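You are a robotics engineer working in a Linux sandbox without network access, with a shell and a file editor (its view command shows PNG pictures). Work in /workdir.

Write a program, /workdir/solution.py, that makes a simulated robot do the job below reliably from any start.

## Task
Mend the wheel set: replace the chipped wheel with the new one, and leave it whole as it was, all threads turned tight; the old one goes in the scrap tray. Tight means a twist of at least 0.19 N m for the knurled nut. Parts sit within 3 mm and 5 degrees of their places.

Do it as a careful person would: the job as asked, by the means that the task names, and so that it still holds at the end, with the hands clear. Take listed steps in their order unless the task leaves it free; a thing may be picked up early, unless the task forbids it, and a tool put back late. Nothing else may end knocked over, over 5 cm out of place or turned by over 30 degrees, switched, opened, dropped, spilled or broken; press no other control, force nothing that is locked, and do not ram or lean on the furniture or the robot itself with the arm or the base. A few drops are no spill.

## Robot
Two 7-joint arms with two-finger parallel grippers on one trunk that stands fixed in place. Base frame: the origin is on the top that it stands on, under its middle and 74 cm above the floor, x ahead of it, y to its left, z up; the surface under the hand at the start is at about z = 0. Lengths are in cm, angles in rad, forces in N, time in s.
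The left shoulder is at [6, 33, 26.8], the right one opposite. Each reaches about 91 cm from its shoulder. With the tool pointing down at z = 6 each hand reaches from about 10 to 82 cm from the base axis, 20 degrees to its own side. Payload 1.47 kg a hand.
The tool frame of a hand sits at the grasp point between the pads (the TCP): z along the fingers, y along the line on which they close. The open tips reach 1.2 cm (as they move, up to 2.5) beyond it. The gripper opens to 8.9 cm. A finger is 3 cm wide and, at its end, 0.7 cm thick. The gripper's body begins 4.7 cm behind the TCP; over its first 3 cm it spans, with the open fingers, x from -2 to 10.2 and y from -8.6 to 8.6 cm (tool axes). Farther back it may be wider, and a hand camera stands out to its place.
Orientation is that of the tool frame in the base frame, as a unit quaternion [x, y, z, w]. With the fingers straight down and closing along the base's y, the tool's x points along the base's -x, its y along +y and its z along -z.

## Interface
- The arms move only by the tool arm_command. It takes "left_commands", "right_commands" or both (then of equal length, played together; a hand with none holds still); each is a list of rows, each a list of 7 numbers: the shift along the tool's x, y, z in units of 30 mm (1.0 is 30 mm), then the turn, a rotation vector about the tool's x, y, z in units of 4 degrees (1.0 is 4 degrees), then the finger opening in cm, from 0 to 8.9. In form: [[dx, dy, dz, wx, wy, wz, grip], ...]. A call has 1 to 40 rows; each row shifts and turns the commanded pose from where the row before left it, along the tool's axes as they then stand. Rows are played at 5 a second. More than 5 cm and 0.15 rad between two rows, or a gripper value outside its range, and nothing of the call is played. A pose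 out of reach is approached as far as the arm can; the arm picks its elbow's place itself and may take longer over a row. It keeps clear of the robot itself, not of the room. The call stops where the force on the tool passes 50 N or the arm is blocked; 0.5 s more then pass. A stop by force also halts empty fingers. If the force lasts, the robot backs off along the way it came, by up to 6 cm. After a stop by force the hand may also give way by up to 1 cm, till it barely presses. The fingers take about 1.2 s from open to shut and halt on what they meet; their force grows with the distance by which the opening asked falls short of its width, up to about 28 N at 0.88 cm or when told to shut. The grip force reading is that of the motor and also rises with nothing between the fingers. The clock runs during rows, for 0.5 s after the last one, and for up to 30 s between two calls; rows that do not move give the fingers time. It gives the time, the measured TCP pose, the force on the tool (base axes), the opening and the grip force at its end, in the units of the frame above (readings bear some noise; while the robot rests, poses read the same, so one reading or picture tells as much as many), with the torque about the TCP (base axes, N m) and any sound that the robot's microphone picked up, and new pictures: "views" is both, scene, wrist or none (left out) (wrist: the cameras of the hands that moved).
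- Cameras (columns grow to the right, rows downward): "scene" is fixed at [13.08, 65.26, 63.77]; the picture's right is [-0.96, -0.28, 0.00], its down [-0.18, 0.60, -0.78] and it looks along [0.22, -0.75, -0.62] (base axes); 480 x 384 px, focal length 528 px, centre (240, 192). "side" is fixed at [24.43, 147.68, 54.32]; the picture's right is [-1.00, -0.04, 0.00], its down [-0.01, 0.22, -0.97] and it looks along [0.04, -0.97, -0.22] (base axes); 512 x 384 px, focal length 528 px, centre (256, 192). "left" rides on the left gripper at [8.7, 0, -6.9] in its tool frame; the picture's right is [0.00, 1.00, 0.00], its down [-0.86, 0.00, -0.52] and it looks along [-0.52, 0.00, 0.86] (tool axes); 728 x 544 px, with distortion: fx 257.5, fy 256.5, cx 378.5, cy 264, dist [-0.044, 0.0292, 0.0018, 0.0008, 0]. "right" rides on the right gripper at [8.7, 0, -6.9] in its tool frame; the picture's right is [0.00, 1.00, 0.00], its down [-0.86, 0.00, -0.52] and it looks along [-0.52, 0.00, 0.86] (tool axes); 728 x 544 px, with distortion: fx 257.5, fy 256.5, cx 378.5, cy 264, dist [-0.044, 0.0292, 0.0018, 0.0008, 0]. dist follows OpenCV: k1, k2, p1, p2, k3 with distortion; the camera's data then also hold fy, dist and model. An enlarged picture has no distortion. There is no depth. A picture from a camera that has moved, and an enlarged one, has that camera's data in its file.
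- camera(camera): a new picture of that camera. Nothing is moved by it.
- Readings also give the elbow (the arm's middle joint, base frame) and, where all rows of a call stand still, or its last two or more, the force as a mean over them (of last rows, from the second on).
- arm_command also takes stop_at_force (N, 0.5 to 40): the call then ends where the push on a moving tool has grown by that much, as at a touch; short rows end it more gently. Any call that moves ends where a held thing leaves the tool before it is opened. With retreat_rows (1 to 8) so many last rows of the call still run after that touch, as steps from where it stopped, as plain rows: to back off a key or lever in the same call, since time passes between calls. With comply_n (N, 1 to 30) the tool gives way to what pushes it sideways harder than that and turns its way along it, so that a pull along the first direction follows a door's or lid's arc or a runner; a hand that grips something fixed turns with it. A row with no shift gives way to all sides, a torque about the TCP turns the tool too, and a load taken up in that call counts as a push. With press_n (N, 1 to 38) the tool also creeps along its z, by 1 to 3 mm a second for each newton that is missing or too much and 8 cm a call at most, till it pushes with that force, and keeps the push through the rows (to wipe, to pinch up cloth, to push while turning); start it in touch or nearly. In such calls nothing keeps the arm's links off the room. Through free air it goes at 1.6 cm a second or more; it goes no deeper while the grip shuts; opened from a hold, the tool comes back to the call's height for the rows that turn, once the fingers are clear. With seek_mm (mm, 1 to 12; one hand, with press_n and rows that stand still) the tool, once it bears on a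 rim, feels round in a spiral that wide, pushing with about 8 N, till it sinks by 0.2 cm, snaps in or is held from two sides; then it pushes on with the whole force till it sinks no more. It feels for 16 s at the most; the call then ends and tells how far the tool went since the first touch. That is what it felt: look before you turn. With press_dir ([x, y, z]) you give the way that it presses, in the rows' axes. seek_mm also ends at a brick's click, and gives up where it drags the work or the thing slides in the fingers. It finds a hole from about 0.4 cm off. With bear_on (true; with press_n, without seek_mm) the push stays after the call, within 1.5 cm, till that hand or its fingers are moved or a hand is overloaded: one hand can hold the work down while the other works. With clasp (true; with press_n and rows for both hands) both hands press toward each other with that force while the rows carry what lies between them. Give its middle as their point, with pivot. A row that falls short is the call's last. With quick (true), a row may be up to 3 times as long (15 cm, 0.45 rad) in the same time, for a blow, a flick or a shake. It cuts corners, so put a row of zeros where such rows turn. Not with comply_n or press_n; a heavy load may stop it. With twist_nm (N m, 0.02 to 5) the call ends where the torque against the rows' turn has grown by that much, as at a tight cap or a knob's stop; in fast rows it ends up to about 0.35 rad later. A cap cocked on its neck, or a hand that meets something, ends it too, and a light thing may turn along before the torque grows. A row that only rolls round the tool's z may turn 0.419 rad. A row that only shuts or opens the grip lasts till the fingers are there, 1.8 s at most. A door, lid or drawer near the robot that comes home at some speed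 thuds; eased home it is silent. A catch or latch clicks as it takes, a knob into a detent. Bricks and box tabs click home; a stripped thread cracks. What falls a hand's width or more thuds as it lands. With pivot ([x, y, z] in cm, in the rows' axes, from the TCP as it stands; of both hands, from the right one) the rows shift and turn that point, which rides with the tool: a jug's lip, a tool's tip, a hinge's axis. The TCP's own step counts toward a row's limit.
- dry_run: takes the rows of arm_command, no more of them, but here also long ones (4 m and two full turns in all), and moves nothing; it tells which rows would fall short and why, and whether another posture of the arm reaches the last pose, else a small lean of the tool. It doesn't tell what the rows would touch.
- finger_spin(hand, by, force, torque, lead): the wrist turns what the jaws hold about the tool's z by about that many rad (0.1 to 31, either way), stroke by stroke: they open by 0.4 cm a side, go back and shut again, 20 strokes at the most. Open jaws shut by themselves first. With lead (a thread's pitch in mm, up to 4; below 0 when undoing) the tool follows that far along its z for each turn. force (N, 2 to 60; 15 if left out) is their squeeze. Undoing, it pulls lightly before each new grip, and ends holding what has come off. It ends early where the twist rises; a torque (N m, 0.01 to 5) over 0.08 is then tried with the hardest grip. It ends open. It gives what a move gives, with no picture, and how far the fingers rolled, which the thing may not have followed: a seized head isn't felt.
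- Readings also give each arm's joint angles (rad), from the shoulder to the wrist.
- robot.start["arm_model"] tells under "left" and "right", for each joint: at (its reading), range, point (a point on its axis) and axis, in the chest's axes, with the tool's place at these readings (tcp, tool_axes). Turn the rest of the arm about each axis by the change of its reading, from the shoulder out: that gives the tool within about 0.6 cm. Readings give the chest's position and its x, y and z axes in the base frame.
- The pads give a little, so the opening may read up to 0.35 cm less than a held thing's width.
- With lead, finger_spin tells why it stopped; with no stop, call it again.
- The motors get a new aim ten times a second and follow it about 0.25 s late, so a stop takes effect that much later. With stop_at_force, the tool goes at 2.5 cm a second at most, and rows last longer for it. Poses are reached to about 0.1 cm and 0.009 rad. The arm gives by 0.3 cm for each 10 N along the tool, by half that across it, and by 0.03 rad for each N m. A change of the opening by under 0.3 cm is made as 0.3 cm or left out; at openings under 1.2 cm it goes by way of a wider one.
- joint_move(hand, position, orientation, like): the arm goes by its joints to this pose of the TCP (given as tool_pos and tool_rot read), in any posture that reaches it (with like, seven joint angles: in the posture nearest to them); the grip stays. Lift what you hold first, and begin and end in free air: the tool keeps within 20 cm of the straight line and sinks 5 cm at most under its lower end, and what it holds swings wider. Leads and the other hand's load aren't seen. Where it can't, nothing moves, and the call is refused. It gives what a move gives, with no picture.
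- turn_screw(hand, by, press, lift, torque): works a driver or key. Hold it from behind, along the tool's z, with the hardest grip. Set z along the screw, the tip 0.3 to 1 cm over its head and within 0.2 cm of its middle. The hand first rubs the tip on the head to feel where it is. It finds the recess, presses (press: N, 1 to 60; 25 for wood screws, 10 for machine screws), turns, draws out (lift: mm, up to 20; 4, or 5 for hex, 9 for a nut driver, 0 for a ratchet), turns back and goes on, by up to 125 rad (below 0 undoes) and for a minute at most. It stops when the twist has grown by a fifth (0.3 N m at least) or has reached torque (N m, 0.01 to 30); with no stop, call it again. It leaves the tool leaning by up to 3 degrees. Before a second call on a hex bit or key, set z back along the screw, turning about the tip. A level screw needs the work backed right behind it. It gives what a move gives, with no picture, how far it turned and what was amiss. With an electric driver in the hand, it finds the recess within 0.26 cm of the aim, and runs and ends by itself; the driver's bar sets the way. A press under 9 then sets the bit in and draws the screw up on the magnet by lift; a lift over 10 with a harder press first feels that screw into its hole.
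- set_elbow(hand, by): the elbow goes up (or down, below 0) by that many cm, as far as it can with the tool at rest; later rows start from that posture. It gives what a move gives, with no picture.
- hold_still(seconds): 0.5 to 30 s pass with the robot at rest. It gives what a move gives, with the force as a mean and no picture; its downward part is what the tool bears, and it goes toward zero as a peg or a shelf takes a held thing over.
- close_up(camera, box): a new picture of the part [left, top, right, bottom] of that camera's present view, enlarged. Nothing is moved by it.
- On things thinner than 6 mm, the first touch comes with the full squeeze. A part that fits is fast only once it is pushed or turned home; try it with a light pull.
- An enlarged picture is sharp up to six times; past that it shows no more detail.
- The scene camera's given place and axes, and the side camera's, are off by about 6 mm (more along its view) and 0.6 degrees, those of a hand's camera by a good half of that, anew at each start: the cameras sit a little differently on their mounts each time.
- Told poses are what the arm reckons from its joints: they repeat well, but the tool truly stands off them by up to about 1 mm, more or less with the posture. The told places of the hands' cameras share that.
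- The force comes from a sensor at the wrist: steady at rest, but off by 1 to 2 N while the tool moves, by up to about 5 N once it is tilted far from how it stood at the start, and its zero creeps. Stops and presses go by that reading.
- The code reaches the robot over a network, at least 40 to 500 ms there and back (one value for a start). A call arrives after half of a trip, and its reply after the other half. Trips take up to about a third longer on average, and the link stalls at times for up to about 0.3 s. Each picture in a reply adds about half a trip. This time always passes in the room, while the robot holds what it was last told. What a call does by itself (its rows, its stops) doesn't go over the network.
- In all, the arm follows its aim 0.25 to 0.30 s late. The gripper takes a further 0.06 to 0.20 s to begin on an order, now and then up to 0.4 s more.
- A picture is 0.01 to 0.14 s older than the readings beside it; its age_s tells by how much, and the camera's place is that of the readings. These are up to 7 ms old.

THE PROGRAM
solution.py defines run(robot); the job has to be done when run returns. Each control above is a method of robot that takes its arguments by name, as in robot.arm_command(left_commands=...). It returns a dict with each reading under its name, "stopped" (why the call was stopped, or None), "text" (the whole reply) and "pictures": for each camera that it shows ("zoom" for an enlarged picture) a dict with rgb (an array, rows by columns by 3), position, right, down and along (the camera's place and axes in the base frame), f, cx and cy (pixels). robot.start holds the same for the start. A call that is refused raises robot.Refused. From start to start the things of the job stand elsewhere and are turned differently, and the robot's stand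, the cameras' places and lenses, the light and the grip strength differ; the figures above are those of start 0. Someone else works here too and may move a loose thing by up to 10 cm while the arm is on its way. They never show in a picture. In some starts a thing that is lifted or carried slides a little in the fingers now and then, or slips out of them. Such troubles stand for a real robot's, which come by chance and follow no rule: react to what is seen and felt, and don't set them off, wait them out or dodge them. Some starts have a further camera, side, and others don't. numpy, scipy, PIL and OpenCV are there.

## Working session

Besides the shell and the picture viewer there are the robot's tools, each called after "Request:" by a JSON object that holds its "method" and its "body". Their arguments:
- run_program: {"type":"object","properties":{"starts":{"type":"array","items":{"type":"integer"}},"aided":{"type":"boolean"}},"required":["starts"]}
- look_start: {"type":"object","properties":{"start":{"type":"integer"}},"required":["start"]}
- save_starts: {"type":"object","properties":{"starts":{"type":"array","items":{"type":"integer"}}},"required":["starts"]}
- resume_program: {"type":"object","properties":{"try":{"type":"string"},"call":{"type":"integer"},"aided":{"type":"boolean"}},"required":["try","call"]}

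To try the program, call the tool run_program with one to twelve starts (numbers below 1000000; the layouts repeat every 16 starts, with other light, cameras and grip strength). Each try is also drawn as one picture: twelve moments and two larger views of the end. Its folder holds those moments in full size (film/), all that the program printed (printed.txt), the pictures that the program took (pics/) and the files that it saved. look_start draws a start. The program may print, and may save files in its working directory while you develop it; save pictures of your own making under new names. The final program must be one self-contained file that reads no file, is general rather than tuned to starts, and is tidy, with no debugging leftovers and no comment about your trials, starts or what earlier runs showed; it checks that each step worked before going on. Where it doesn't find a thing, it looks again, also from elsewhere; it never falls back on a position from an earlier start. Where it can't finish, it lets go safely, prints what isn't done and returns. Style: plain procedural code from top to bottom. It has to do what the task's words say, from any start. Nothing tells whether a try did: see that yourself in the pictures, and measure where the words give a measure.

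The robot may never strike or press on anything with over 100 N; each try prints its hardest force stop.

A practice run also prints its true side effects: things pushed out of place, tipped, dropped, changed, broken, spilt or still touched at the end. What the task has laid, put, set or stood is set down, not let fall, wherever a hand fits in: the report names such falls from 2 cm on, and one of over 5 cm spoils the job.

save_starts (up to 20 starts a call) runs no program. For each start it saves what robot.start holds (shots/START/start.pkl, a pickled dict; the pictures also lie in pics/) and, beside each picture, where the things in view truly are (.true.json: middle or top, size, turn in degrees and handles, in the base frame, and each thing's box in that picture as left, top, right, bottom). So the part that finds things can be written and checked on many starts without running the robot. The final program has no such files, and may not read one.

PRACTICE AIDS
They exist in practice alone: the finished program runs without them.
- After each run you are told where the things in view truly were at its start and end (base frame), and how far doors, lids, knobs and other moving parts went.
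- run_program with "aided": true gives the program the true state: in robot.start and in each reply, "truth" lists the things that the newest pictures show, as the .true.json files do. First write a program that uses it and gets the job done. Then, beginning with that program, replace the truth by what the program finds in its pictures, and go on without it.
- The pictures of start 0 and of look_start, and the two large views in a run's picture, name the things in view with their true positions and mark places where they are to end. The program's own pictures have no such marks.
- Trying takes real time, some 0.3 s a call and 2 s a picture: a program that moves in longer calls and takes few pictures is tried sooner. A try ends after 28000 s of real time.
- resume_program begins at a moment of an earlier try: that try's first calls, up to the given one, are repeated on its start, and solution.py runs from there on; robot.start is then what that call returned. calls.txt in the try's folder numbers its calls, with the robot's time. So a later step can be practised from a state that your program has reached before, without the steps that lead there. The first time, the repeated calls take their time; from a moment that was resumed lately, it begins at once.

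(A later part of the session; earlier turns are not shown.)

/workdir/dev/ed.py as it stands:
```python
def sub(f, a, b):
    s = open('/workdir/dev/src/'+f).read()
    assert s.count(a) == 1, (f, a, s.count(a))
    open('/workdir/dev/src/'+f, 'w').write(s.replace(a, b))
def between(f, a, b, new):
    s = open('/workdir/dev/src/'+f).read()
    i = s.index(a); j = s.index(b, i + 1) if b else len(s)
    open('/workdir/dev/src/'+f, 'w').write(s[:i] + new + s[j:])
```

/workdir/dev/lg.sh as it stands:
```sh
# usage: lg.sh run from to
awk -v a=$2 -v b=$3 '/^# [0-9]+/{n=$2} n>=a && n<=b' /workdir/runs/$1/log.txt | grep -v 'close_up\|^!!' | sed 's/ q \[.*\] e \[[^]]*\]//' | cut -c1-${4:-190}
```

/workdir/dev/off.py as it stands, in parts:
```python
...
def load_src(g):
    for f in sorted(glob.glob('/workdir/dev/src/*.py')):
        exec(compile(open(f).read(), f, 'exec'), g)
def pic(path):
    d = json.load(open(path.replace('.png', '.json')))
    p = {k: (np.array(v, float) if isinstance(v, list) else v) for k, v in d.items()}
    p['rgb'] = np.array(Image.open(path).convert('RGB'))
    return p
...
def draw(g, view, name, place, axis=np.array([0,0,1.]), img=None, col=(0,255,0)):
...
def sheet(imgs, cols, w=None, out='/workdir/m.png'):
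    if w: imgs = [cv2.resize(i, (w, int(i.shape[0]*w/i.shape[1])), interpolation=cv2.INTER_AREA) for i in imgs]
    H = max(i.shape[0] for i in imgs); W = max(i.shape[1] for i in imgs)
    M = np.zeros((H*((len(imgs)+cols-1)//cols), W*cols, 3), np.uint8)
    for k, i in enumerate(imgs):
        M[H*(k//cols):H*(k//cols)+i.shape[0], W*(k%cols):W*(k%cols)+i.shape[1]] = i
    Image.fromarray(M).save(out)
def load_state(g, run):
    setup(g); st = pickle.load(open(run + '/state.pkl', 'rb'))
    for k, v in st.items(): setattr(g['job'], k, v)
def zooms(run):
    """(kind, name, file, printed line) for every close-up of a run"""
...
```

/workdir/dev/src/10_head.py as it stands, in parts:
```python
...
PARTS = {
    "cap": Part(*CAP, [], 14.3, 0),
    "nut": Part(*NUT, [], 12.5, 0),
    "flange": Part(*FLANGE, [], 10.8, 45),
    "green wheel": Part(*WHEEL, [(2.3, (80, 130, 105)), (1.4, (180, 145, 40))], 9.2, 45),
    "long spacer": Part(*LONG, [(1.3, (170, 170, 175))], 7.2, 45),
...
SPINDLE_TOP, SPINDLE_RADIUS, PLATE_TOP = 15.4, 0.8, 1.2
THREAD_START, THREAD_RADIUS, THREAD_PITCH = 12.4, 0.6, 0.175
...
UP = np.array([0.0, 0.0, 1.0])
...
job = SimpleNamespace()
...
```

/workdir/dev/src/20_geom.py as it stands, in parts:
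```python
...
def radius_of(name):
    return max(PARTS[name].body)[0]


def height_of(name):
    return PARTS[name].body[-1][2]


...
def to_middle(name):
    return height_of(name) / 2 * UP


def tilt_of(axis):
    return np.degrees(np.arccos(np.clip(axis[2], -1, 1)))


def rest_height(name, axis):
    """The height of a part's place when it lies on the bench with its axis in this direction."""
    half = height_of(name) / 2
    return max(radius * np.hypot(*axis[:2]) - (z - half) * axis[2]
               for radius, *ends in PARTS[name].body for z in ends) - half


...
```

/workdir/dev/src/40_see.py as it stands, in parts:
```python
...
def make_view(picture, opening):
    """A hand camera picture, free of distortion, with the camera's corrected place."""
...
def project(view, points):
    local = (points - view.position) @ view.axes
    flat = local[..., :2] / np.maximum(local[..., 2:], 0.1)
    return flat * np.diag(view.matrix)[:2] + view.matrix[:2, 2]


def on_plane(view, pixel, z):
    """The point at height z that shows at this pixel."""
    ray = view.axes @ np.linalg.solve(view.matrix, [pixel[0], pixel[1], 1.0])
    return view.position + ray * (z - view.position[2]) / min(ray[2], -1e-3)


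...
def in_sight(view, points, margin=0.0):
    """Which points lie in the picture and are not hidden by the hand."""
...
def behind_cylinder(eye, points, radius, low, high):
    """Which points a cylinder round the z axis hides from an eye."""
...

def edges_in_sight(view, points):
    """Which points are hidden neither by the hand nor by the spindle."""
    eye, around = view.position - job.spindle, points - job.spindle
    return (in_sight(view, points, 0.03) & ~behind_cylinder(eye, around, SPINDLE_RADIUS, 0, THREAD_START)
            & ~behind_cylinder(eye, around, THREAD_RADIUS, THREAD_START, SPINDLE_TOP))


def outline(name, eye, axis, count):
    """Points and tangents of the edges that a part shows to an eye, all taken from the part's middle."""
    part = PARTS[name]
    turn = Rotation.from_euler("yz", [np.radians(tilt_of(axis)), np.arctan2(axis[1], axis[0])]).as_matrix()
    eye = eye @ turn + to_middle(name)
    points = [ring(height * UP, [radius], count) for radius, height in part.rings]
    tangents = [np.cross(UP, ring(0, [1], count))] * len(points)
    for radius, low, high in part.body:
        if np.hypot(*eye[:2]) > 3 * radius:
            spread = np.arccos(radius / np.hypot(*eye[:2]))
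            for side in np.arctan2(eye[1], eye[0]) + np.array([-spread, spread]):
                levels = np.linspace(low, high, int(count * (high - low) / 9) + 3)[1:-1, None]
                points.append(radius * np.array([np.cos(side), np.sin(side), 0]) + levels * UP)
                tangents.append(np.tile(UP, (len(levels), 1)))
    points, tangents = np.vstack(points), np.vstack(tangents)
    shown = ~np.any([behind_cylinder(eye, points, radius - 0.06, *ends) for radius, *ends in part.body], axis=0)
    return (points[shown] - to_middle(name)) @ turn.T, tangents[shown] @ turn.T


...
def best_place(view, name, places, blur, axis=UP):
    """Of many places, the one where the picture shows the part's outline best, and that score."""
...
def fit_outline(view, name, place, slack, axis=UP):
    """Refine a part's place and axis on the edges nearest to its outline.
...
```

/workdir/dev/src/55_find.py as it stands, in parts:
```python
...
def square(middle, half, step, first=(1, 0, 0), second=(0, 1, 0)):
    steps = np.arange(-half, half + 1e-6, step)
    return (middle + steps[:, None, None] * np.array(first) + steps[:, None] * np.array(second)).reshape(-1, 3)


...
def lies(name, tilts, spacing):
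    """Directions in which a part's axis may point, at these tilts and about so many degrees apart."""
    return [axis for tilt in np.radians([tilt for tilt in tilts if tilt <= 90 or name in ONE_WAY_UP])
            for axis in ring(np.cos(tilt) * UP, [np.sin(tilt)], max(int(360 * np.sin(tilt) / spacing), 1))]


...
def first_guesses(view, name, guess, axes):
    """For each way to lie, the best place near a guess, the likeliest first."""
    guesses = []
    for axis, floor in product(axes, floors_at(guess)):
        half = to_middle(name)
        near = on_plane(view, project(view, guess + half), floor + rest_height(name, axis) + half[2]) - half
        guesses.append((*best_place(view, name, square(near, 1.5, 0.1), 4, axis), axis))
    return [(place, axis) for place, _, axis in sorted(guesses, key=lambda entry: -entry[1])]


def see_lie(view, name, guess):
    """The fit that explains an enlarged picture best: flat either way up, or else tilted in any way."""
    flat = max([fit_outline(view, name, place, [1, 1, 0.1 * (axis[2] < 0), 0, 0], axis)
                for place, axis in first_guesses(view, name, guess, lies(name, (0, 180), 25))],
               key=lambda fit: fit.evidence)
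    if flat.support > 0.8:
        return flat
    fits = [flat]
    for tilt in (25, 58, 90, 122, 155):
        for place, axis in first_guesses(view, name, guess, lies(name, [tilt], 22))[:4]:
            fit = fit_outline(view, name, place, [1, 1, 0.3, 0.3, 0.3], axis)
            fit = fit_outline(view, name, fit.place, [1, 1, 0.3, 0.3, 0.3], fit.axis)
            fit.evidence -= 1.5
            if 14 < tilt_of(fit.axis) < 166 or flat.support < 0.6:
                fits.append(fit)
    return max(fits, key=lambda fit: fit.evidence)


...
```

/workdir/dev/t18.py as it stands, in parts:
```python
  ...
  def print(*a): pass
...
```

View /workdir/m.png

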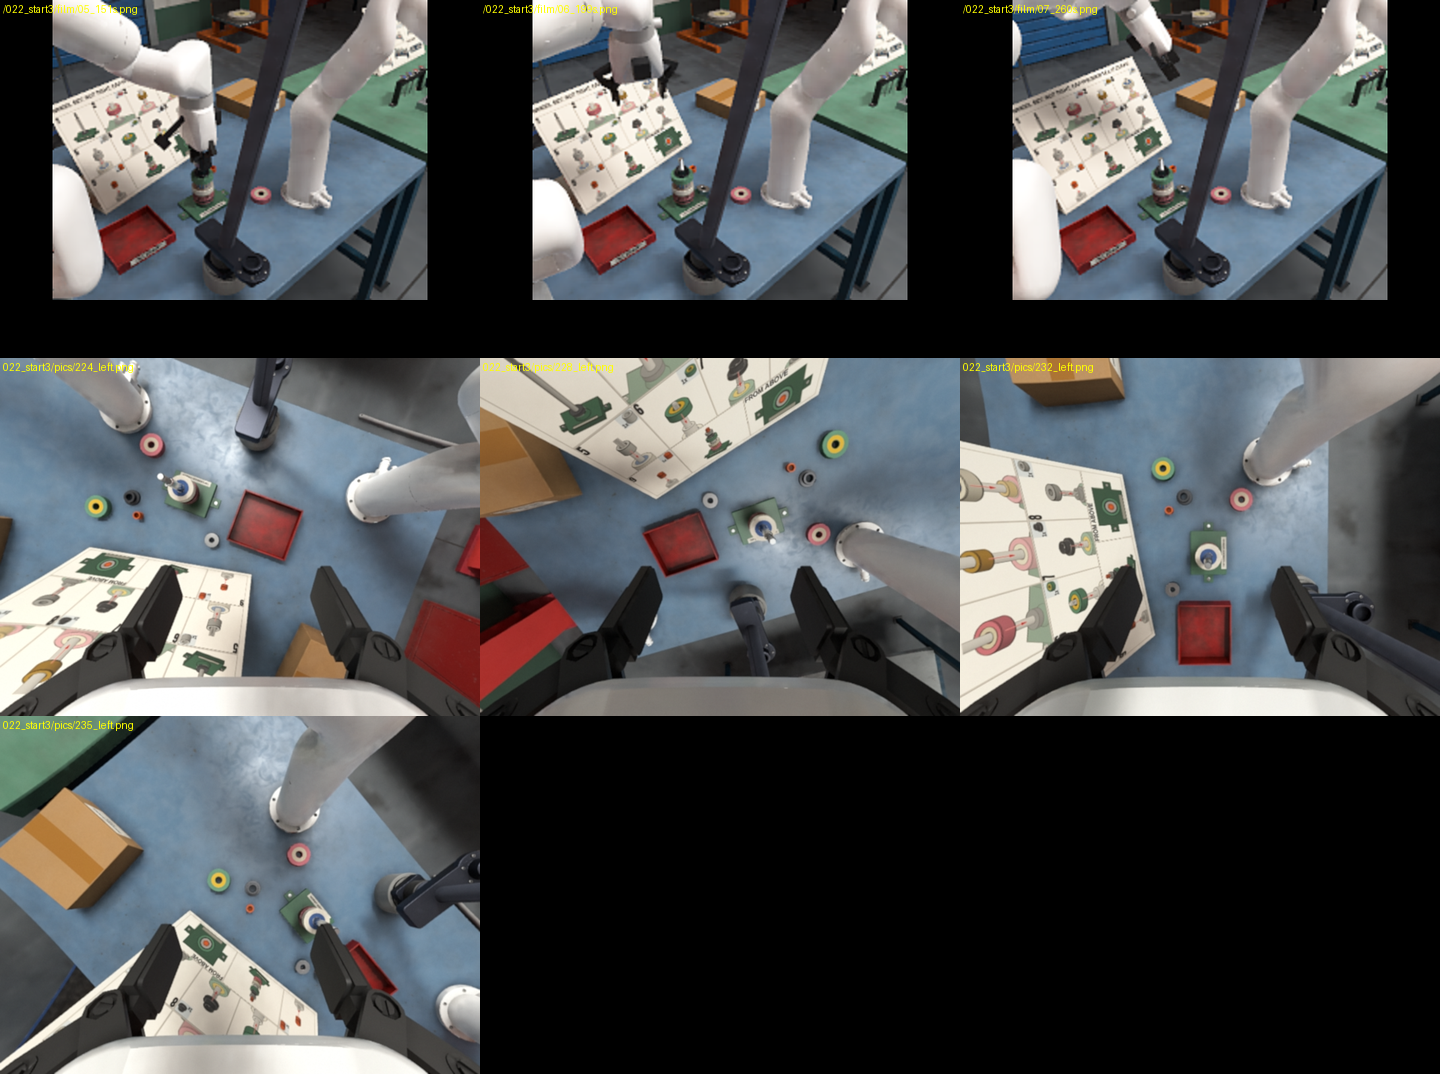

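```bash
cd /workdir; cat dev/exp4.py | head -40; sed -n '770,776p' runs/022_start5/calls.txt | cut -c1-200; grep -n 'TRUE knurled\|inspect nut' runs/022_start9/log.txt | tail -22 | cut -c1-120;  grep -n 'inspect cap' runs/022_start9/log.txt | cut -c1-120
```

```text
def run(robot):
    begin(robot)
    park_right_arm()
    survey()
    rng = np.random.default_rng(int(abs(robot.start["left_tool_pos"][0] * 1000 + robot.start["right_joint angles"][0] * 1000)))
    for name, count in (("cap", 3), ("nut", 3), ("flange", 3), ("green wheel", 2), ("long spacer", 2)):
        job.watch = name
        persist(take_off, name)
        for k in range(count):
            print("==", name, k)
            try:
                persist(lambda n: fetch(n, PARTS[n].lean), name) if name in job.lying else None
                for _ in range(30):
                    a, r = rng.uniform(-2.2, 0.3), rng.uniform(6, 12)
                    pose = np.array([*(job.spindle[:2] + r * np.array([np.cos(a), np.sin(a)])), rng.uniform(12, 19), rng.uniform(-170, -110), rng.choice([rng.uniform(60, 85), rng.uniform(-20, 0)]) if job.level else rng.uniform(40, 85)])
                    if is_clear(pose, hand_points(6), keep_out(1.5)) and travel(pose): break
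                set_fingers(8.0)
                recover(name)
                t0 = job.reply["clock"]
                print("!!", name, k, "fell", job.lying.get(name), "tilt %.0f" % tilt_of(job.axis[name]))
                fetch(name, PARTS[name].lean)
                print("!!   fetched in %.0f s" % (job.reply["clock"] - t0), gauge())
                put_aside(PARTS[name].lean)
            except Trouble as e:
                print("!! trouble", name, e)
                release()
                break
770 1570.3 s arm_command
771 1571.5 s set_elbow
772 1571.7 s camera
773 1583.1 s dry_run
774 1586.6 s arm_command
775 1586.9 s close_up
776 1587.6 s dry_run
85:   TRUE knurled nut [16.0, -15.0, 17.5] tilt 0 yaw -80.0 [16.7, 18.3]
89:   TRUE knurled nut [28.9, -10.9, 3.9] tilt 0 yaw 170.0 [3.1, 4.7]
96:   TRUE knurled nut [29.0, -11.0, 0.8] tilt 0 yaw 169.0 [0.0, 1.6]
97:   inspect nut [ 28.93 -11.06  -0.  ] axis [-0.  0.  1.] ev 13.8 support 0.86 True
101:   TRUE knurled nut [29.0, -11.0, 0.8] tilt 0 yaw 169.0 [0.0, 1.6]
428:   inspect nut [ 28.68 -11.13  -0.  ] axis [-0.  0.  1.] ev 11.8 support 0.84 True
453:   TRUE knurled nut [40.5, -3.9, 0.8] tilt 0 yaw 139.0 [0.0, 1.6]
454:   inspect nut [40.49 -3.95  0.  ] axis [ 0. -0.  1.] ev 12.0 support 0.83 True
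457:   TRUE knurled nut [40.5, -3.9, 0.8] tilt 0 yaw 139.0 [0.0, 1.6]
458:   inspect nut [40.51 -3.96  0.  ] axis [ 0. -0.  1.] ev 9.0 support 0.78 True
473:   TRUE knurled nut [38.3, -12.8, 0.8] tilt 0 yaw -157.0 [0.0, 1.6]
474:   inspect nut [ 38.33 -12.83  -0.  ] axis [-0.  0.  1.] ev 11.5 support 0.81 True
477:   TRUE knurled nut [38.3, -12.8, 0.8] tilt 0 yaw -157.0 [0.0, 1.6]
478:   inspect nut [ 38.33 -12.84  -0.  ] axis [ 0. -0.  1.] ev 12.5 support 0.83 True
485:   TRUE knurled nut [16.0, -15.0, 17.3] tilt 0 yaw -61.0 [16.5, 18.1]
493:   TRUE knurled nut [16.0, -15.0, 14.3] tilt 0 yaw -61.0 [13.5, 15.1]
496:   TRUE knurled nut [16.0, -15.0, 14.3] tilt 0 yaw -61.0 [13.5, 15.1]
523:   TRUE knurled nut [16.0, -15.0, 13.3] tilt 0 yaw -46.0 [12.5, 14.1]
537:   TRUE knurled nut [16.0, -15.0, 13.3] tilt 0 yaw -55.0 [12.5, 14.1]
554:   TRUE knurled nut [16.0, -15.0, 13.3] tilt 0 yaw -55.0 [12.5, 14.1]
558:   TRUE knurled nut [16.0, -15.0, 13.3] tilt 0 yaw -55.0 [12.5, 14.1]
566:   TRUE knurled nut [16.0, -15.0, 13.3] tilt 0 yaw -55.0 [12.5, 14.1]
48:   inspect cap [ 23.95 -10.11   0.  ] axis [0. 0. 1.] ev 8.0 support 0.98 True
538:   inspect cap [ 22.62 -11.65   0.21] axis [ 0.02  1.   -0.01] ev -4.5 support 0.14 False
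555:   inspect cap [16.69 -4.59  0.  ] axis [-0. -0.  1.] ev 9.8 support 0.98 True
559:   inspect cap [16.72 -4.58  0.  ] axis [-0.  0.  1.] ev 5.2 support 0.75 True
567:   inspect cap [16.74 -4.59  0.  ] axis [0. 0. 1.] ev 8.5 support 0.97 True
582:   inspect cap [24.   -9.14  0.  ] axis [0. 0. 1.] ev 9.5 support 0.98 True
587:   inspect cap [23.95 -9.15  0.  ] axis [0. 0. 1.] ev 9.0 support 0.97 True
629:   inspect cap [ 19.62 -12.24   1.2 ] axis [0. 0. 1.] ev 6.5 support 0.90 True
638:   inspect cap [ 19.61 -12.22   1.2 ] axis [0. 0. 1.] ev 6.8 support 0.91 True
642:   inspect cap [ 19.63 -12.22   1.2 ] axis [-0. -0.  1.] ev 4.8 support 0.79 True
657:   inspect cap [ 24.02 -10.1    0.  ] axis [-0. -0.  1.] ev 5.5 support 0.83 True
661:   inspect cap [ 23.94 -10.11   0.  ] axis [-0.  0.  1.] ev 9.5 support 0.97 True
677:   inspect cap [23.87 -9.51  0.  ] axis [-0. -0.  1.] ev 9.8 support 0.98 True
681:   inspect cap [23.85 -9.52  0.  ] axis [0. 0. 1.] ev 9.8 support 0.96 True
```

```bash
cd /workdir; cat > dev/t23.py <<'E'
import re,glob,numpy as np
for f in sorted(glob.glob('runs/0[12]*/log.txt')):
    prev=None; nflip=0
    for l in open(f):
        m=re.match(r'# (\d+) (\S+) t\d+ \[(.*?)\] az(\S+)/(\d+) .* q \[(.*?)\] e \[(.*?)\]',l)
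        if not m: continue
        p=np.array(m.group(3).split(','),float); q=np.array(m.group(6).split(),float)
        turn=(float(m.group(4))-np.degrees(np.arctan2(p[1]-33,p[0]-6))+180)%360-180
        cur=(m.group(1),m.group(2)[:28],p.round().tolist(),round(turn),m.group(5),q[4],q[5])
        if prev and (prev[-1]>-0.05)!=(cur[-1]>-0.05): print(f[5:-8],prev[2:],'->',cur)
        prev=cur
E
python3 dev/t23.py | cut -c1-190 | tail -50
```

```text
019_start0 ([44.0, 1.0, 5.0], -92, '20', np.float64(-0.7), np.float64(0.9)) -> ('73', 'follow<travel<set_down', [32.0, -11.0, 6.0], -36, '65', np.float64(0.2), np.float64(-0.3))
019_start0 ([32.0, -11.0, 6.0], -36, '65', np.float64(-1.2), np.float64(-0.9)) -> ('80', 'follow<travel<pick_up', [32.0, -13.0, 7.0], 0, '0', np.float64(-0.8), np.float64(0.9))
020_start83 ([36.0, 29.0, 7.0], 0, '0', np.float64(-0.1), np.float64(0.6)) -> ('241', 'follow<travel<pick_up', [35.0, 29.0, 7.0], -36, '45', np.float64(-1.0), np.float64(-0.3))
021_start0 ([42.0, -8.0, 8.0], -120, '0', np.float64(0.1), np.float64(0.8)) -> ('314', 'follow<travel<pick_up', [41.0, -8.0, 7.0], 25, '45', np.float64(0.2), np.float64(-0.4))
021_start0 ([21.0, -9.0, 7.0], -36, '45', np.float64(1.2), np.float64(-0.4)) -> ('335', 'follow<travel<spindle_headin', [21.0, -9.0, 20.0], -36, '45', np.float64(0.8), np.float64(0.3))
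021_start0 ([34.0, -12.0, 8.0], 0, '0', np.float64(0.1), np.float64(0.8)) -> ('398', 'follow<travel<look_closer', [10.0, -22.0, 8.0], -20, '45', np.float64(0.9), np.float64(-0.6))
021_start0 ([10.0, -22.0, 7.0], -20, '45', np.float64(-0.5), np.float64(-0.4)) -> ('402', 'follow<travel<look_closer', [13.0, -23.0, 7.0], -75, '45', np.float64(-0.7), np.float64(0.8))
021_start5 ([29.0, 16.0, 5.0], -36, '45', np.float64(1.9), np.float64(0.2)) -> ('222', 'follow<travel<spindle_headin', [16.0, -14.0, 20.0], -20, '45', np.float64(1.9), np.float64(-0.4))
021_start5 ([16.0, -14.0, 19.0], -20, '45', np.float64(2.0), np.float64(-0.3)) -> ('226', 'feel_down<work_down<slide_on', [16.0, -14.0, 15.0], -20, '45', np.float64(1.9), np.float64(0.1))
022_start0 ([21.0, -9.0, 22.0], -36, '45', np.float64(1.2), np.float64(0.5)) -> ('248', 'follow<travel<look_closer', [42.0, -15.0, 7.0], 25, '45', np.float64(-0.8), np.float64(-0.3))
022_start0 ([42.0, -15.0, 7.0], 25, '45', np.float64(0.6), np.float64(-0.3)) -> ('252', 'follow<travel<pick_up', [41.0, -15.0, 7.0], 35, '25', np.float64(0.6), np.float64(0.4))
022_start0 ([37.0, -14.0, 7.0], -35, '25', np.float64(0.3), np.float64(0.3)) -> ('268', 'follow<travel<pick_up', [37.0, -14.0, 7.0], -35, '45', np.float64(0.5), np.float64(-0.1))
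022_start0 ([37.0, -14.0, 7.0], -35, '45', np.float64(0.5), np.float64(-0.1)) -> ('269', 'set_elbow', [37.0, -14.0, 7.0], -35, '45', np.float64(1.6), np.float64(0.3))
022_start14 ([32.0, -8.0, 7.0], 0, '0', np.float64(-0.0), np.float64(0.7)) -> ('415', 'follow<travel<pick_up', [31.0, -7.0, 8.0], -20, '45', np.float64(0.3), np.float64(-0.5))
022_start5 ([27.0, -16.0, 7.0], -35, '25', np.float64(0.6), np.float64(0.2)) -> ('268', 'follow<travel<pick_up', [27.0, -15.0, 7.0], -36, '45', np.float64(1.1), np.float64(-0.2))
022_start5 ([27.0, -15.0, 7.0], -36, '45', np.float64(1.1), np.float64(-0.2)) -> ('269', 'set_elbow', [27.0, -15.0, 7.0], -36, '45', np.float64(1.7), np.float64(0.3))
022_start5 ([35.0, 10.0, 5.0], -21, '45', np.float64(2.4), np.float64(0.4)) -> ('312', 'follow<travel<spindle_headin', [29.0, 2.0, 19.0], -23, '45', np.float64(2.1), np.float64(-0.4))
022_start5 ([29.0, 2.0, 19.0], -23, '45', np.float64(2.1), np.float64(-0.4)) -> ('327', 'follow<travel<look_closer', [27.0, 1.0, 7.0], -35, '45', np.float64(1.9), np.float64(0.2))
022_start5 ([26.0, -14.0, 7.0], -55, '25', np.float64(0.4), np.float64(0.4)) -> ('355', 'follow<travel<pick_up', [26.0, -14.0, 7.0], -35, '45', np.float64(0.9), np.float64(-0.2))
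022_start5 ([26.0, -14.0, 5.0], -35, '45', np.float64(0.9), np.float64(-0.2)) -> ('363', 'follow<travel<spindle_headin', [16.0, -14.0, 19.0], -35, '45', np.float64(0.9), np.float64(0.3))
```

```bash
cd /workdir; python3 - <<'E'
import re,glob,collections,numpy as np
D=collections.defaultdict(list); W=collections.Counter(); N=collections.Counter()
for f in sorted(glob.glob('runs/02[0-2]*/log.txt')):
    L=open(f).read().split('\n')
    for i,l in enumerate(L):
        m=re.match(r'\s+gauge (.*) shift .*pitch (\S+) support (\S+)',l)
        if m and '022_start11' not in f: D[m.group(1)].append(float(m.group(2)))
        m=re.match(r'\s+work_down (.*) over rest (\S+)',l)
        if m:
            N[m.group(1)]+=1
            if float(m.group(2))>0.35: W[(f[5:-8],m.group(1))]+=1
for k,v in D.items(): print(k,len(v),np.percentile(v,[50,90,100]))
print(W,N)
E
```

```text
cap 81 [0.3 0.6 0.9]
nut 68 [0.5 0.8 1.4]
flange 58 [0.45 1.23 3.2 ]
green wheel 82 [2.8 3.1 3.6]
long spacer 60 [0.3  1.21 1.5 ]
white wheel 60 [2.55 3.1  3.7 ]
short spacer 73 [0.2 1.2 1.3]
chipped wheel 35 [0.6  3.42 3.6 ]
new wheel 32 [3.  3.5 4.2]
Counter({('022_start11', 'flange'): 29, ('021_start0', 'green wheel'): 11, ('020_start59', 'cap'): 5, ('022_start11', 'short spacer'): 5, ('020_start72', 'cap'): 4, ('022_start13', 'new wheel'): 4, ('022_start13', 'cap'): 4, ('020_start59', 'long spacer'): 3, ('020_start67', 'short spacer'): 3, ('020_start77', 'cap'): 3, ('021_start11', 'green wheel'): 3, ('021_start7', 'short spacer'): 3, ('022_start0', 'flange'): 3, ('020_start59', 'short spacer'): 2, ('020_start72', 'white wheel'): 2, ('020_start77', 'green wheel'): 2, ('020_start77', 'flange'): 2, ('020_start78', 'green wheel'): 2, ('021_start0', 'new wheel'): 2, ('021_start0', 'short spacer'): 2, ('021_start7',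 'new wheel'): 2, ('022_start14', 'long spacer'): 2, ('020_start59', 'new wheel'): 1, ('020_start59', 'green wheel'): 1, ('020_start67', 'new wheel'): 1, ('020_start67', 'white wheel'): 1, ('020_start67', 'green wheel'): 1, ('020_start71', 'white wheel'): 1, ('020_start71', 'green wheel'): 1, ('020_start72', 'short spacer'): 1, ('020_start72', 'long spacer'): 1, ('020_start75', 'new wheel'): 1, ('020_start75', 'short spacer'): 1, ('020_start78', 'white wheel'): 1, ('020_start78', 'long spacer'): 1, ('020_start78', 'flange'): 1, ('020_start78', 'cap'): 1, ('020_start83', 'short spacer'): 1, ('021_start0', 'white wheel'): 1, ('021_start5', 'short spacer'): 1, ('021_start7', 'white wheel'): 1, ('021_start8', 'short spacer'): 1, ('021_start8', 'white wheel'): 1, ('021_start8', 'flange'): 1, ('022_start0', 'new wheel'): 1, ('022_start0', 'short spacer'): 1, ('022_start0', 'white wheel'): 1, ('022_start0', 'long spacer'): 1, ('022_start11', 'new wheel'): 1, ('022_start11', 'white wheel'): 1, ('022_start11', 'long spacer'): 1, ('022_start11', 'green wheel'): 1, ('022_start13', 'short spacer'): 1, ('022_start13', 'long spacer'): 1, ('022_start14', 'new wheel'): 1, ('022_start14', 'short spacer'): 1, ('022_start5', 'short spacer'): 1, ('022_start5', 'long spacer'): 1}) Counter({'flange': 49, 'green wheel': 44, 'short spacer': 42, 'new wheel': 32, 'cap': 28, 'white wheel': 27, 'long spacer': 25, 'nut': 12})
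```

```bash
cd /workdir; grep -h -B1 '  gauge .* wheel' runs/02[12]*/log.txt | grep -A1 'TRUE .* wheel' | grep -v '^--' | paste - - | awk '{$1=$1};1' | sed 's/yaw.*gauge/ | /; s/shift.*pitch/pitch/' | awk -F'|' '{split($1,a," "); split($2,b," "); if (a[2]==b[1]) print}' | sed -n '1,200p' | awk '{print $(NF-7), $(NF-2)}' | sort | uniq -c | awk '{printf "%s:%s(%s) ", $2,$3,$1}'; echo; grep -A1 -B1 'work_down green' runs/021_start0/log.txt | cut -c1-150 | head -20; grep 'gauge green' runs/021_start0/log.txt | tail -11 | cut -c1-130
```

```text
0:0.0(5) 0:0.1(3) 0:0.2(3) 0:0.3(3) 0:0.4(2) 0:0.5(2) 0:0.6(2) 0:0.7(1) 0:0.8(1) 0:1.2(1) 0:2.1(1) 0:2.3(2) 0:2.4(2) 0:2.5(1) 0:2.6(6) 0:2.7(5) 0:2.8(10) 0:2.9(9) 0:3.0(11) 0:3.1(9) 0:3.2(5) 0:3.3(3) 0:3.4(6) 0:3.5(2) 0:3.6(2) 1:0.1(1) 1:0.5(1) 1:0.8(1) 1:1.2(1) 1:1.6(1) 1:1.7(1) 1:2.0(1) 1:2.1(1) 1:2.3(1) 1:2.4(3) 1:2.5(1) 1:2.6(1) 1:3.0(1) 1:3.5(1) 180:1.1(1) 180:2.6(1) 180:3.0(1) 180:3.1(1) 2:1.5(1) 2:2.0(1) 
# 431 feel_down<work_down<slide_on t703 [21.13, -9.49, 11.23] az-106/45 F [-0.3, 0.4, -1.6] Tz 0.05 o 5.59 27.0 q [ 1.3 -0.  -0.2  2.6  1.7  0.5 -2.2]
   work_down green wheel over rest -0.67 [-0.2  0.3 -0.2]
# 432 slide_on<put_on t707 [21.11, -9.45, 19.44] az-106/45 F [0.0, 0.2, -1.4] Tz 0.01 o 5.59 27.0 q [ 1.2 -0.3 -0.1  2.6  1.2  0.5 -1.8] e [ 6 35 56] 
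--
# 435 feel_down<work_down<slide_on t711 [21.15, -9.49, 14.7] az-106/45 F [-0.3, 0.5, -1.4] Tz 0.06 o 5.59 27.0 q [ 1.3 -0.1 -0.1  2.6  1.5  0.5 -2.1] 
   work_down green wheel over rest 2.81 [-0.1  0.3  0.3]
# 436 close_up close_view<gauge<work_down
--
# 438 feel_down<work_down<slide_on t716 [21.13, -9.49, 11.31] az-106/45 F [0.1, 0.3, -1.4] Tz 0.0 o 5.59 27.4 q [ 1.3 -0.  -0.1  2.6  1.7  0.5 -2.2] e
   work_down green wheel over rest -0.60 [0.3 0.1 0.3]
# 439 slide_on<put_on t720 [21.09, -9.46, 19.43] az-106/45 F [-0.1, 0.4, -1.8] Tz 0.03 o 5.59 26.7 q [ 1.2 -0.3 -0.1  2.6  1.3  0.5 -1.8] e [ 6 35 56]
--
# 442 feel_down<work_down<slide_on t725 [21.19, -9.5, 14.73] az-106/45 F [-0.6, 0.6, -0.8] Tz 0.01 o 5.59 27.3 q [ 1.2 -0.1 -0.1  2.6  1.5  0.5 -2.1] 
   work_down green wheel over rest 2.84 [-0.6 -0.1  0.9]
# 443 close_up close_view<gauge<work_down
--
# 445 feel_down<work_down<slide_on t727 [21.2, -9.5, 14.76] az-106/45 F [-0.7, 0.8, -1.1] Tz 0.02 o 5.59 27.3 q [ 1.2 -0.1 -0.1  2.6  1.5  0.5 -2. ] e
   work_down green wheel over rest 2.85 [-0.7  0.1  0.6]
# 446 close_up close_view<gauge<work_down
--
   gauge green wheel shift [ 0.   -0.   -0.01] world [0.   0.   0.01] pitch 2.3 support 0.93
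   gauge green wheel shift [-0.  0.  0.] world [-0.  0. -0.] pitch 2.3 support 0.93
   gauge green wheel shift [-0.   -0.   -0.01] world [0.   0.01 0.  ] pitch 2.5 support 0.91
   gauge green wheel shift [0.01 0.   0.  ] world [-0.01 -0.01  0.01] pitch 2.1 support 0.94
   gauge green wheel shift [ 0.01 -0.   -0.01] world [-0.   -0.    0.02] pitch 1.6 support 0.93
   gauge green wheel shift [ 0.01 -0.   -0.  ] world [ 0.   -0.    0.01] pitch 1.7 support 0.94
   gauge green wheel shift [ 0.01  0.   -0.01] world [-0.    0.    0.01] pitch 2.0 support 0.95
   gauge green wheel shift [-0.02  0.01  0.01] world [-0.01  0.01 -0.02] pitch 1.5 support 0.95
   gauge green wheel shift [ 0.02 -0.   -0.01] world [ 0.   -0.01  0.02] pitch 2.0 support 0.96
   gauge green wheel shift [-0.01 -0.   -0.  ] world [ 0.  0. -0.] pitch 2.4 support 0.97
   gauge green wheel shift [-0. -0. -0.] world [0. 0. 0.] pitch 2.8 support 0.95
```

```bash
cd /workdir/dev; cp -r src src_v022; cat > e1.py <<'E'
from ed import *
# --- the stack hides things beside it
between('40_see.py','def edges_in_sight','def outline','''def edges_in_sight(view, points):
    """Which points are hidden neither by the hand nor by the spindle and, if beside it, the parts on it."""
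    eye, around = view.position - job.spindle, points - job.spindle
    cylinders = [(SPINDLE_RADIUS, 0, THREAD_START), (THREAD_RADIUS, THREAD_START, SPINDLE_TOP)]
    if np.linalg.norm(around.mean(axis=0)[:2]) > 3:
        cylinders += [(radius_of(name), PARTS[name].seat, PARTS[name].seat + height_of(name)) for name in job.mounted]
    hidden = np.any([behind_cylinder(eye, around, *cylinder) for cylinder in cylinders], axis=0)
    return in_sight(view, points, 0.03) & ~hidden


''')
sub('55_find.py','square(near, 1.5, 0.1)','square(near, 2.2, 0.11)')
sub('55_find.py','''    fits = [flat]
    for tilt in (25, 58, 90, 122, 155):
        for place, axis in first_guesses(view, name, guess, lies(name, [tilt], 22))[:4]:
            fit = fit_outline(view, name, place, [1, 1, 0.3, 0.3, 0.3], axis)
            fit = fit_outline(view, name, fit.place, [1, 1, 0.3, 0.3, 0.3], fit.axis)
            fit.evidence -= 1.5
            if 14 < tilt_of(fit.axis) < 166 or flat.support < 0.6:
                fits.append(fit)
''','''    fits, starts = [flat], [(guess, job.axis.get(name, UP))]
    for tilt in (25, 58, 90, 122, 155):
        starts += first_guesses(view, name, guess, lies(name, [tilt], 22))[:4]
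    for place, axis in starts:
        fit = fit_outline(view, name, place, [1, 1, 0.3, 0.3, 0.3], axis)
        fit = fit_outline(view, name, fit.place, [1, 1, 0.3, 0.3, 0.3], fit.axis)
        fit.evidence -= 1.5
        if 14 < tilt_of(fit.axis) < 166 or flat.support < 0.6:
            fits.append(fit)
''')
E
python3 e1.py; cd ..; cat > dev/t22.py <<'E'
import sys, time, re; sys.path.insert(0,'/workdir/dev')
from off import *
load_src(globals())
imgs=[]
def pick(run,nm,ks,guess,ax=None):
    run='/workdir/runs/'+run; load_state(globals(),run)
    L=[z for z in zooms(run) if z[0]=='inspect' and z[1]==nm]
    for k in ks:
        kind,name,f,line,o,l=L[k]
        if ax is not None: job.axis[nm]=np.array(ax)/np.linalg.norm(ax)
        v=make_view(pic(f),o); t=time.time(); fit=see_lie(v,name,np.array(guess))
        imgs.append(draw(globals(),v,name,fit.place,fit.axis)); print(run[-11:],f[-12:],fit,time.time()-t)
pick('022_start7','nut',[1,4,7],[21.4,-39.8,0]); pick('022_start5','flange',[3,5,7],[21.72,-18.48,0.8],[-0.56,0.03,-0.83])
sheet(imgs,3,480)
E
rm m.png; python3 dev/t22.py
```

```text
/022_start7 147_zoom.png namespace(place=array([ 21.019, -40.587,   1.028]), axis=array([0.214, 0.974, 0.073]), support=np.float64(0.4166666666666667), evidence=-3.5) 4.48898720741272
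/022_start7 184_zoom.png namespace(place=array([ 21.209, -40.687,  -0.   ]), axis=array([0., 0., 1.]), support=np.float64(0.38333333333333336), evidence=-4.5) 3.760098695755005
/022_start7 219_zoom.png namespace(place=array([ 21.397, -39.799,   0.   ]), axis=array([0., 0., 1.]), support=0.0, evidence=0.0) 0.19939064979553223
/022_start5 478_zoom.png namespace(place=array([ 21.656, -18.468,   0.633]), axis=array([-0.555,  0.001, -0.832]), support=np.float64(0.9430379746835443), evidence=16.75) 5.927281141281128
/022_start5 504_zoom.png namespace(place=array([ 21.685, -18.478,   0.63 ]), axis=array([-0.554, -0.   , -0.832]), support=np.float64(0.8994413407821229), evidence=17.5) 6.5413978099823
/022_start5 529_zoom.png namespace(place=array([ 21.65 , -18.492,   0.612]), axis=array([-0.554, -0.   , -0.832]), support=np.float64(0.8988095238095238), evidence=16.5) 6.4269139766693115
```

View /workdir/m.png

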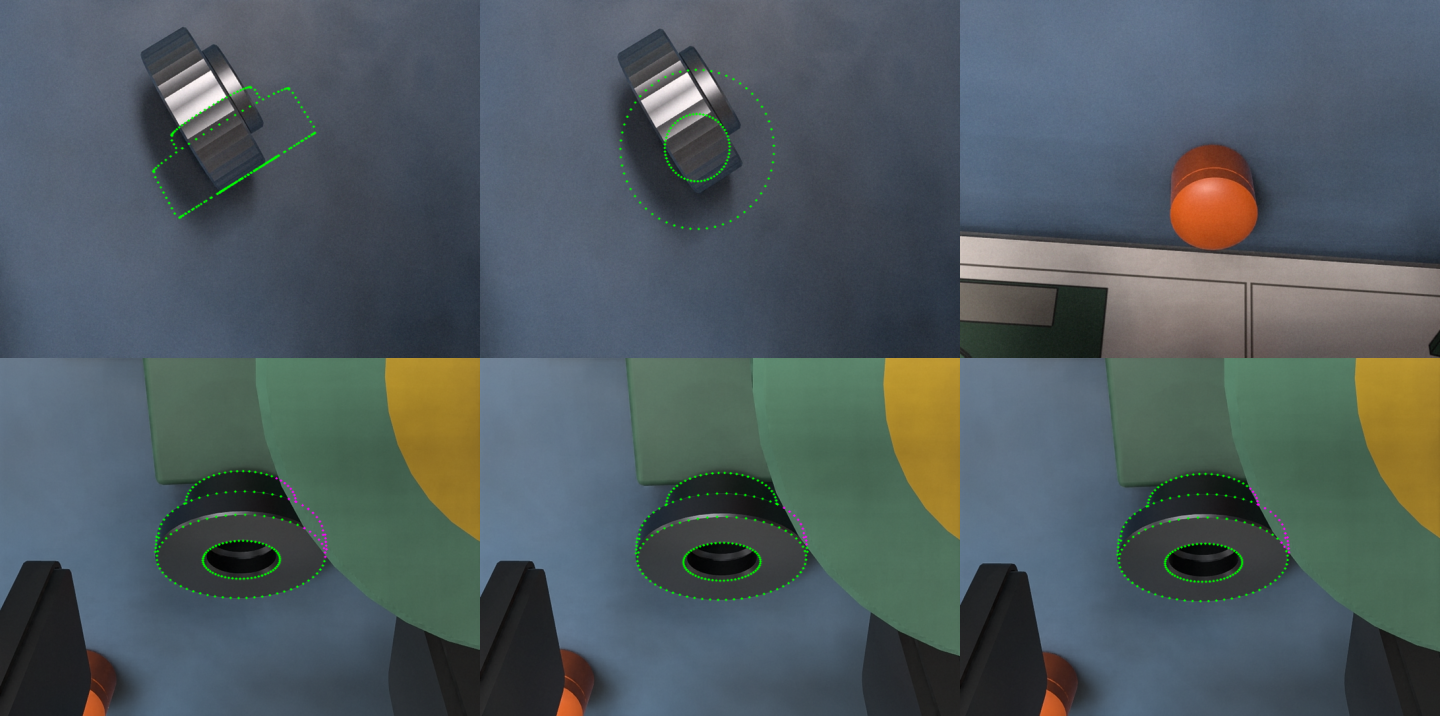

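```bash
cd /workdir; cat > dev/t24.py <<'E'
import sys, time, re; sys.path.insert(0,'/workdir/dev')
from off import *
load_src(globals())
run='/workdir/runs/022_start7'; load_state(globals(),run)
L=[z for z in zooms(run) if z[0]=='inspect' and z[1]=='nut']
kind,name,f,line,o,l=L[1]; v=make_view(pic(f),o); guess=np.array([21.4,-39.8,0])
print(v.rgb.shape, v.matrix[0,0]/np.linalg.norm(guess-v.position))
for blur in (4,7,10):
  G=[]
  for axis in lies(name,[90],22):
    half=to_middle(name); near=on_plane(v,project(v,guess+half),rest_height(name,axis)+half[2])-half
    p,s=best_place(v,name,square(near,2.2,0.11),blur,axis)
    fit=fit_outline(v,name,p,[1,1,.3,.3,.3],axis); fit=fit_outline(v,name,fit.place,[1,1,.3,.3,.3],fit.axis)
    G.append((round(float(s),2),int(np.degrees(np.arctan2(axis[1],axis[0]))),p[:2].round(1).tolist(),round(float(fit.support),2),fit.evidence))
  print(blur,sorted(G)[::-1][:9])
for a in range(150,200,6):
    axis=np.array([np.cos(np.radians(a)),np.sin(np.radians(a)),0]); p=np.array([20.8,-41.6,1.0])
    fit=fit_outline(v,name,p,[1,1,.3,.3,.3],axis); fit=fit_outline(v,name,fit.place,[1,1,.3,.3,.3],fit.axis); print(a,fit)
    axis=-axis
    fit=fit_outline(v,name,p,[1,1,.3,.3,.3],axis); fit=fit_outline(v,name,fit.place,[1,1,.3,.3,.3],fit.axis); print(a-180,fit.support,fit.evidence)
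E
python3 dev/t24.py | cut -c1-420; sh dev/lg.sh 022_start7 38 50 140
```

```text
(543, 728, 3) 58.07645933354053
4 [(0.31, 67, [21.0, -40.6], 0.42, -2.0), (0.31, -112, [21.0, -40.6], 0.28, -3.5), (0.3, 157, [21.7, -41.0], 0.27, -4.25), (0.28, 90, [20.7, -41.0], 0.27, -3.75), (0.28, -22, [21.0, -41.0], 0.41, -4.5), (0.27, -90, [20.7, -41.0], 0.38, -6.25), (0.23, 180, [20.8, -41.5], 0.26, -5.75), (0.23, 0, [20.9, -41.5], 0.46, -0.25), (0.18, -45, [21.4, -40.4], 0.22, -7.0)]
7 [(0.36, 157, [21.6, -41.1], 0.48, -2.0), (0.33, 67, [20.6, -40.5], 0.33, -6.0), (0.33, -112, [20.9, -40.6], 0.24, -6.5), (0.29, 180, [20.8, -41.5], 0.26, -5.75), (0.29, -22, [21.0, -41.0], 0.41, -4.5), (0.27, 90, [20.7, -40.3], 0.42, -5.0), (0.25, 0, [20.8, -41.7], 0.72, 9.0), (0.25, -90, [20.9, -42.0], 0.36, -7.75), (0.22, 112, [21.0, -38.7], 0.19, -11.25)]
10 [(0.37, 157, [21.7, -41.0], 0.27, -4.25), (0.33, 67, [20.6, -40.5], 0.33, -6.0), (0.31, 180, [20.8, -41.4], 0.29, -5.0), (0.31, 90, [20.7, -40.4], 0.22, -7.5), (0.31, -112, [20.9, -40.6], 0.24, -6.5), (0.29, -22, [21.0, -41.0], 0.41, -4.5), (0.27, -90, [20.7, -40.4], 0.17, -8.5), (0.25, 112, [20.4, -39.0], 0.19, -11.0), (0.25, -45, [21.3, -40.5], 0.2, -6.5)]
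150 namespace(place=array([ 20.762, -41.547,   1.008]), axis=array([-0.883,  0.464,  0.069]), support=np.float64(0.29310344827586204), evidence=-6.0)
-30 0.288135593220339 -6.0
156 namespace(place=array([ 20.966, -41.635,   0.92 ]), axis=array([-0.927,  0.36 , -0.103]), support=np.float64(0.3609022556390977), evidence=-2.75)
-24 0.7413793103448276 8.75
162 namespace(place=array([ 20.805, -41.565,   0.971]), axis=array([-0.978,  0.207, -0.013]), support=np.float64(0.3474576271186441), evidence=-3.75)
-18 0.7372881355932204 8.5
168 namespace(place=array([ 20.808, -41.567,   0.972]), axis=array([-0.978,  0.207, -0.015]), support=np.float64(0.3728813559322034), evidence=-3.5)
-12 0.7372881355932204 8.5
174 namespace(place=array([ 20.809, -41.568,   0.975]), axis=array([-0.978,  0.206, -0.016]), support=np.float64(0.3644067796610169), evidence=-3.75)
-6 0.7372881355932204 8.25
180 namespace(place=array([ 20.917, -41.514,   0.947]), axis=array([-0.996, -0.014, -0.093]), support=np.float64(0.2857142857142857), evidence=-5.25)
0 0.6990291262135923 8.0
186 namespace(place=array([ 20.824, -41.608,   1.027]), axis=array([-1.   , -0.031,  0.005]), support=np.float64(0.1694915254237288), evidence=-10.25)
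6 0.3983050847457627 -1.25
192 namespace(place=array([ 20.744, -41.739,   1.004]), axis=array([-0.975, -0.224, -0.001]), support=np.float64(0.17424242424242425), evidence=-9.25)
12 0.17796610169491525 -8.25
198 namespace(place=array([ 20.783, -41.748,   1.021]), axis=array([-0.969, -0.244, -0.024]), support=np.float64(0.19548872180451127), evidence=-7.75)
18 0.0847457627118644 -10.5
# 38 rise<take_off t80 [20.91, -9.96, 18.43] az-71/0 F [0.2, -0.3, -0.1] Tz 0.0 o 1.88 27.8  ['heard: pop']
# 39 lift_off<take_off t81 [20.96, -9.99, 19.27] az-71/0 F [-0.1, 0.0, 0.0] Tz -0.01 o 1.88 28.4  
   TRUE thread cap [21.0, -10.1, 17.5] tilt 0 yaw -90.0 [16.6, 18.3]
   gauge cap shift [-0.05 -0.01  0.03] world [-0.01  0.05 -0.03] pitch 0.2 support 0.85
# 42 follow<travel<set_down t86 [28.01, -16.95, 5.91] az-36/0 F [-0.4, 0.1, 0.1] Tz 0.0 o 1.88 27.9  
   TRUE thread cap [28.1, -17.0, 4.1] tilt 0 yaw -55.0 [3.2, 4.9]
   gauge cap shift [ 0.    0.   -0.01] world [ 0.   -0.    0.01] pitch 0.3 support 0.86
# 44 feel_down<set_down<put_aside t90 [27.98, -16.93, 2.62] az-36/0 F [0.1, 0.2, 0.3] Tz 0.01 o 1.88 27.9 TOUCH 15  
   set_down cap [ 27.97 -16.94  -0.03]
# 45 set_fingers<let_go<set_down t92 [27.97, -16.94, 2.62] az-36/0 F [0.0, 0.2, -0.1] Tz 0.01 o 3.6 0.0  
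# 46 rise<set_down<put_aside t94 [27.93, -16.94, 6.66] az-36/0 F [0.0, 0.2, -0.2] Tz 0.0 o 3.6 0.0  
   TRUE thread cap [28.1, -17.0, 0.9] tilt 0 yaw -55.0 [0.0, 1.7]
   inspect cap [ 27.94 -16.95  -0.  ] axis [ 0. -0.  1.] ev 10.0 support 0.98 True
== take_off nut
# 49 follow<travel<spindle_heading t97 [20.86, -9.97, 19.89] az-71/0 F [-0.3, -0.1, 0.2] Tz 0.0 o 5.28 0.1  
   TRUE thread cap [28.1, -17.0, 0.9] tilt 0 yaw -55.0 [0.0, 1.7]
   onspindle nut [20.93 -9.96 12.48] off [-0.    0.01 -0.02] support 0.86 True
```

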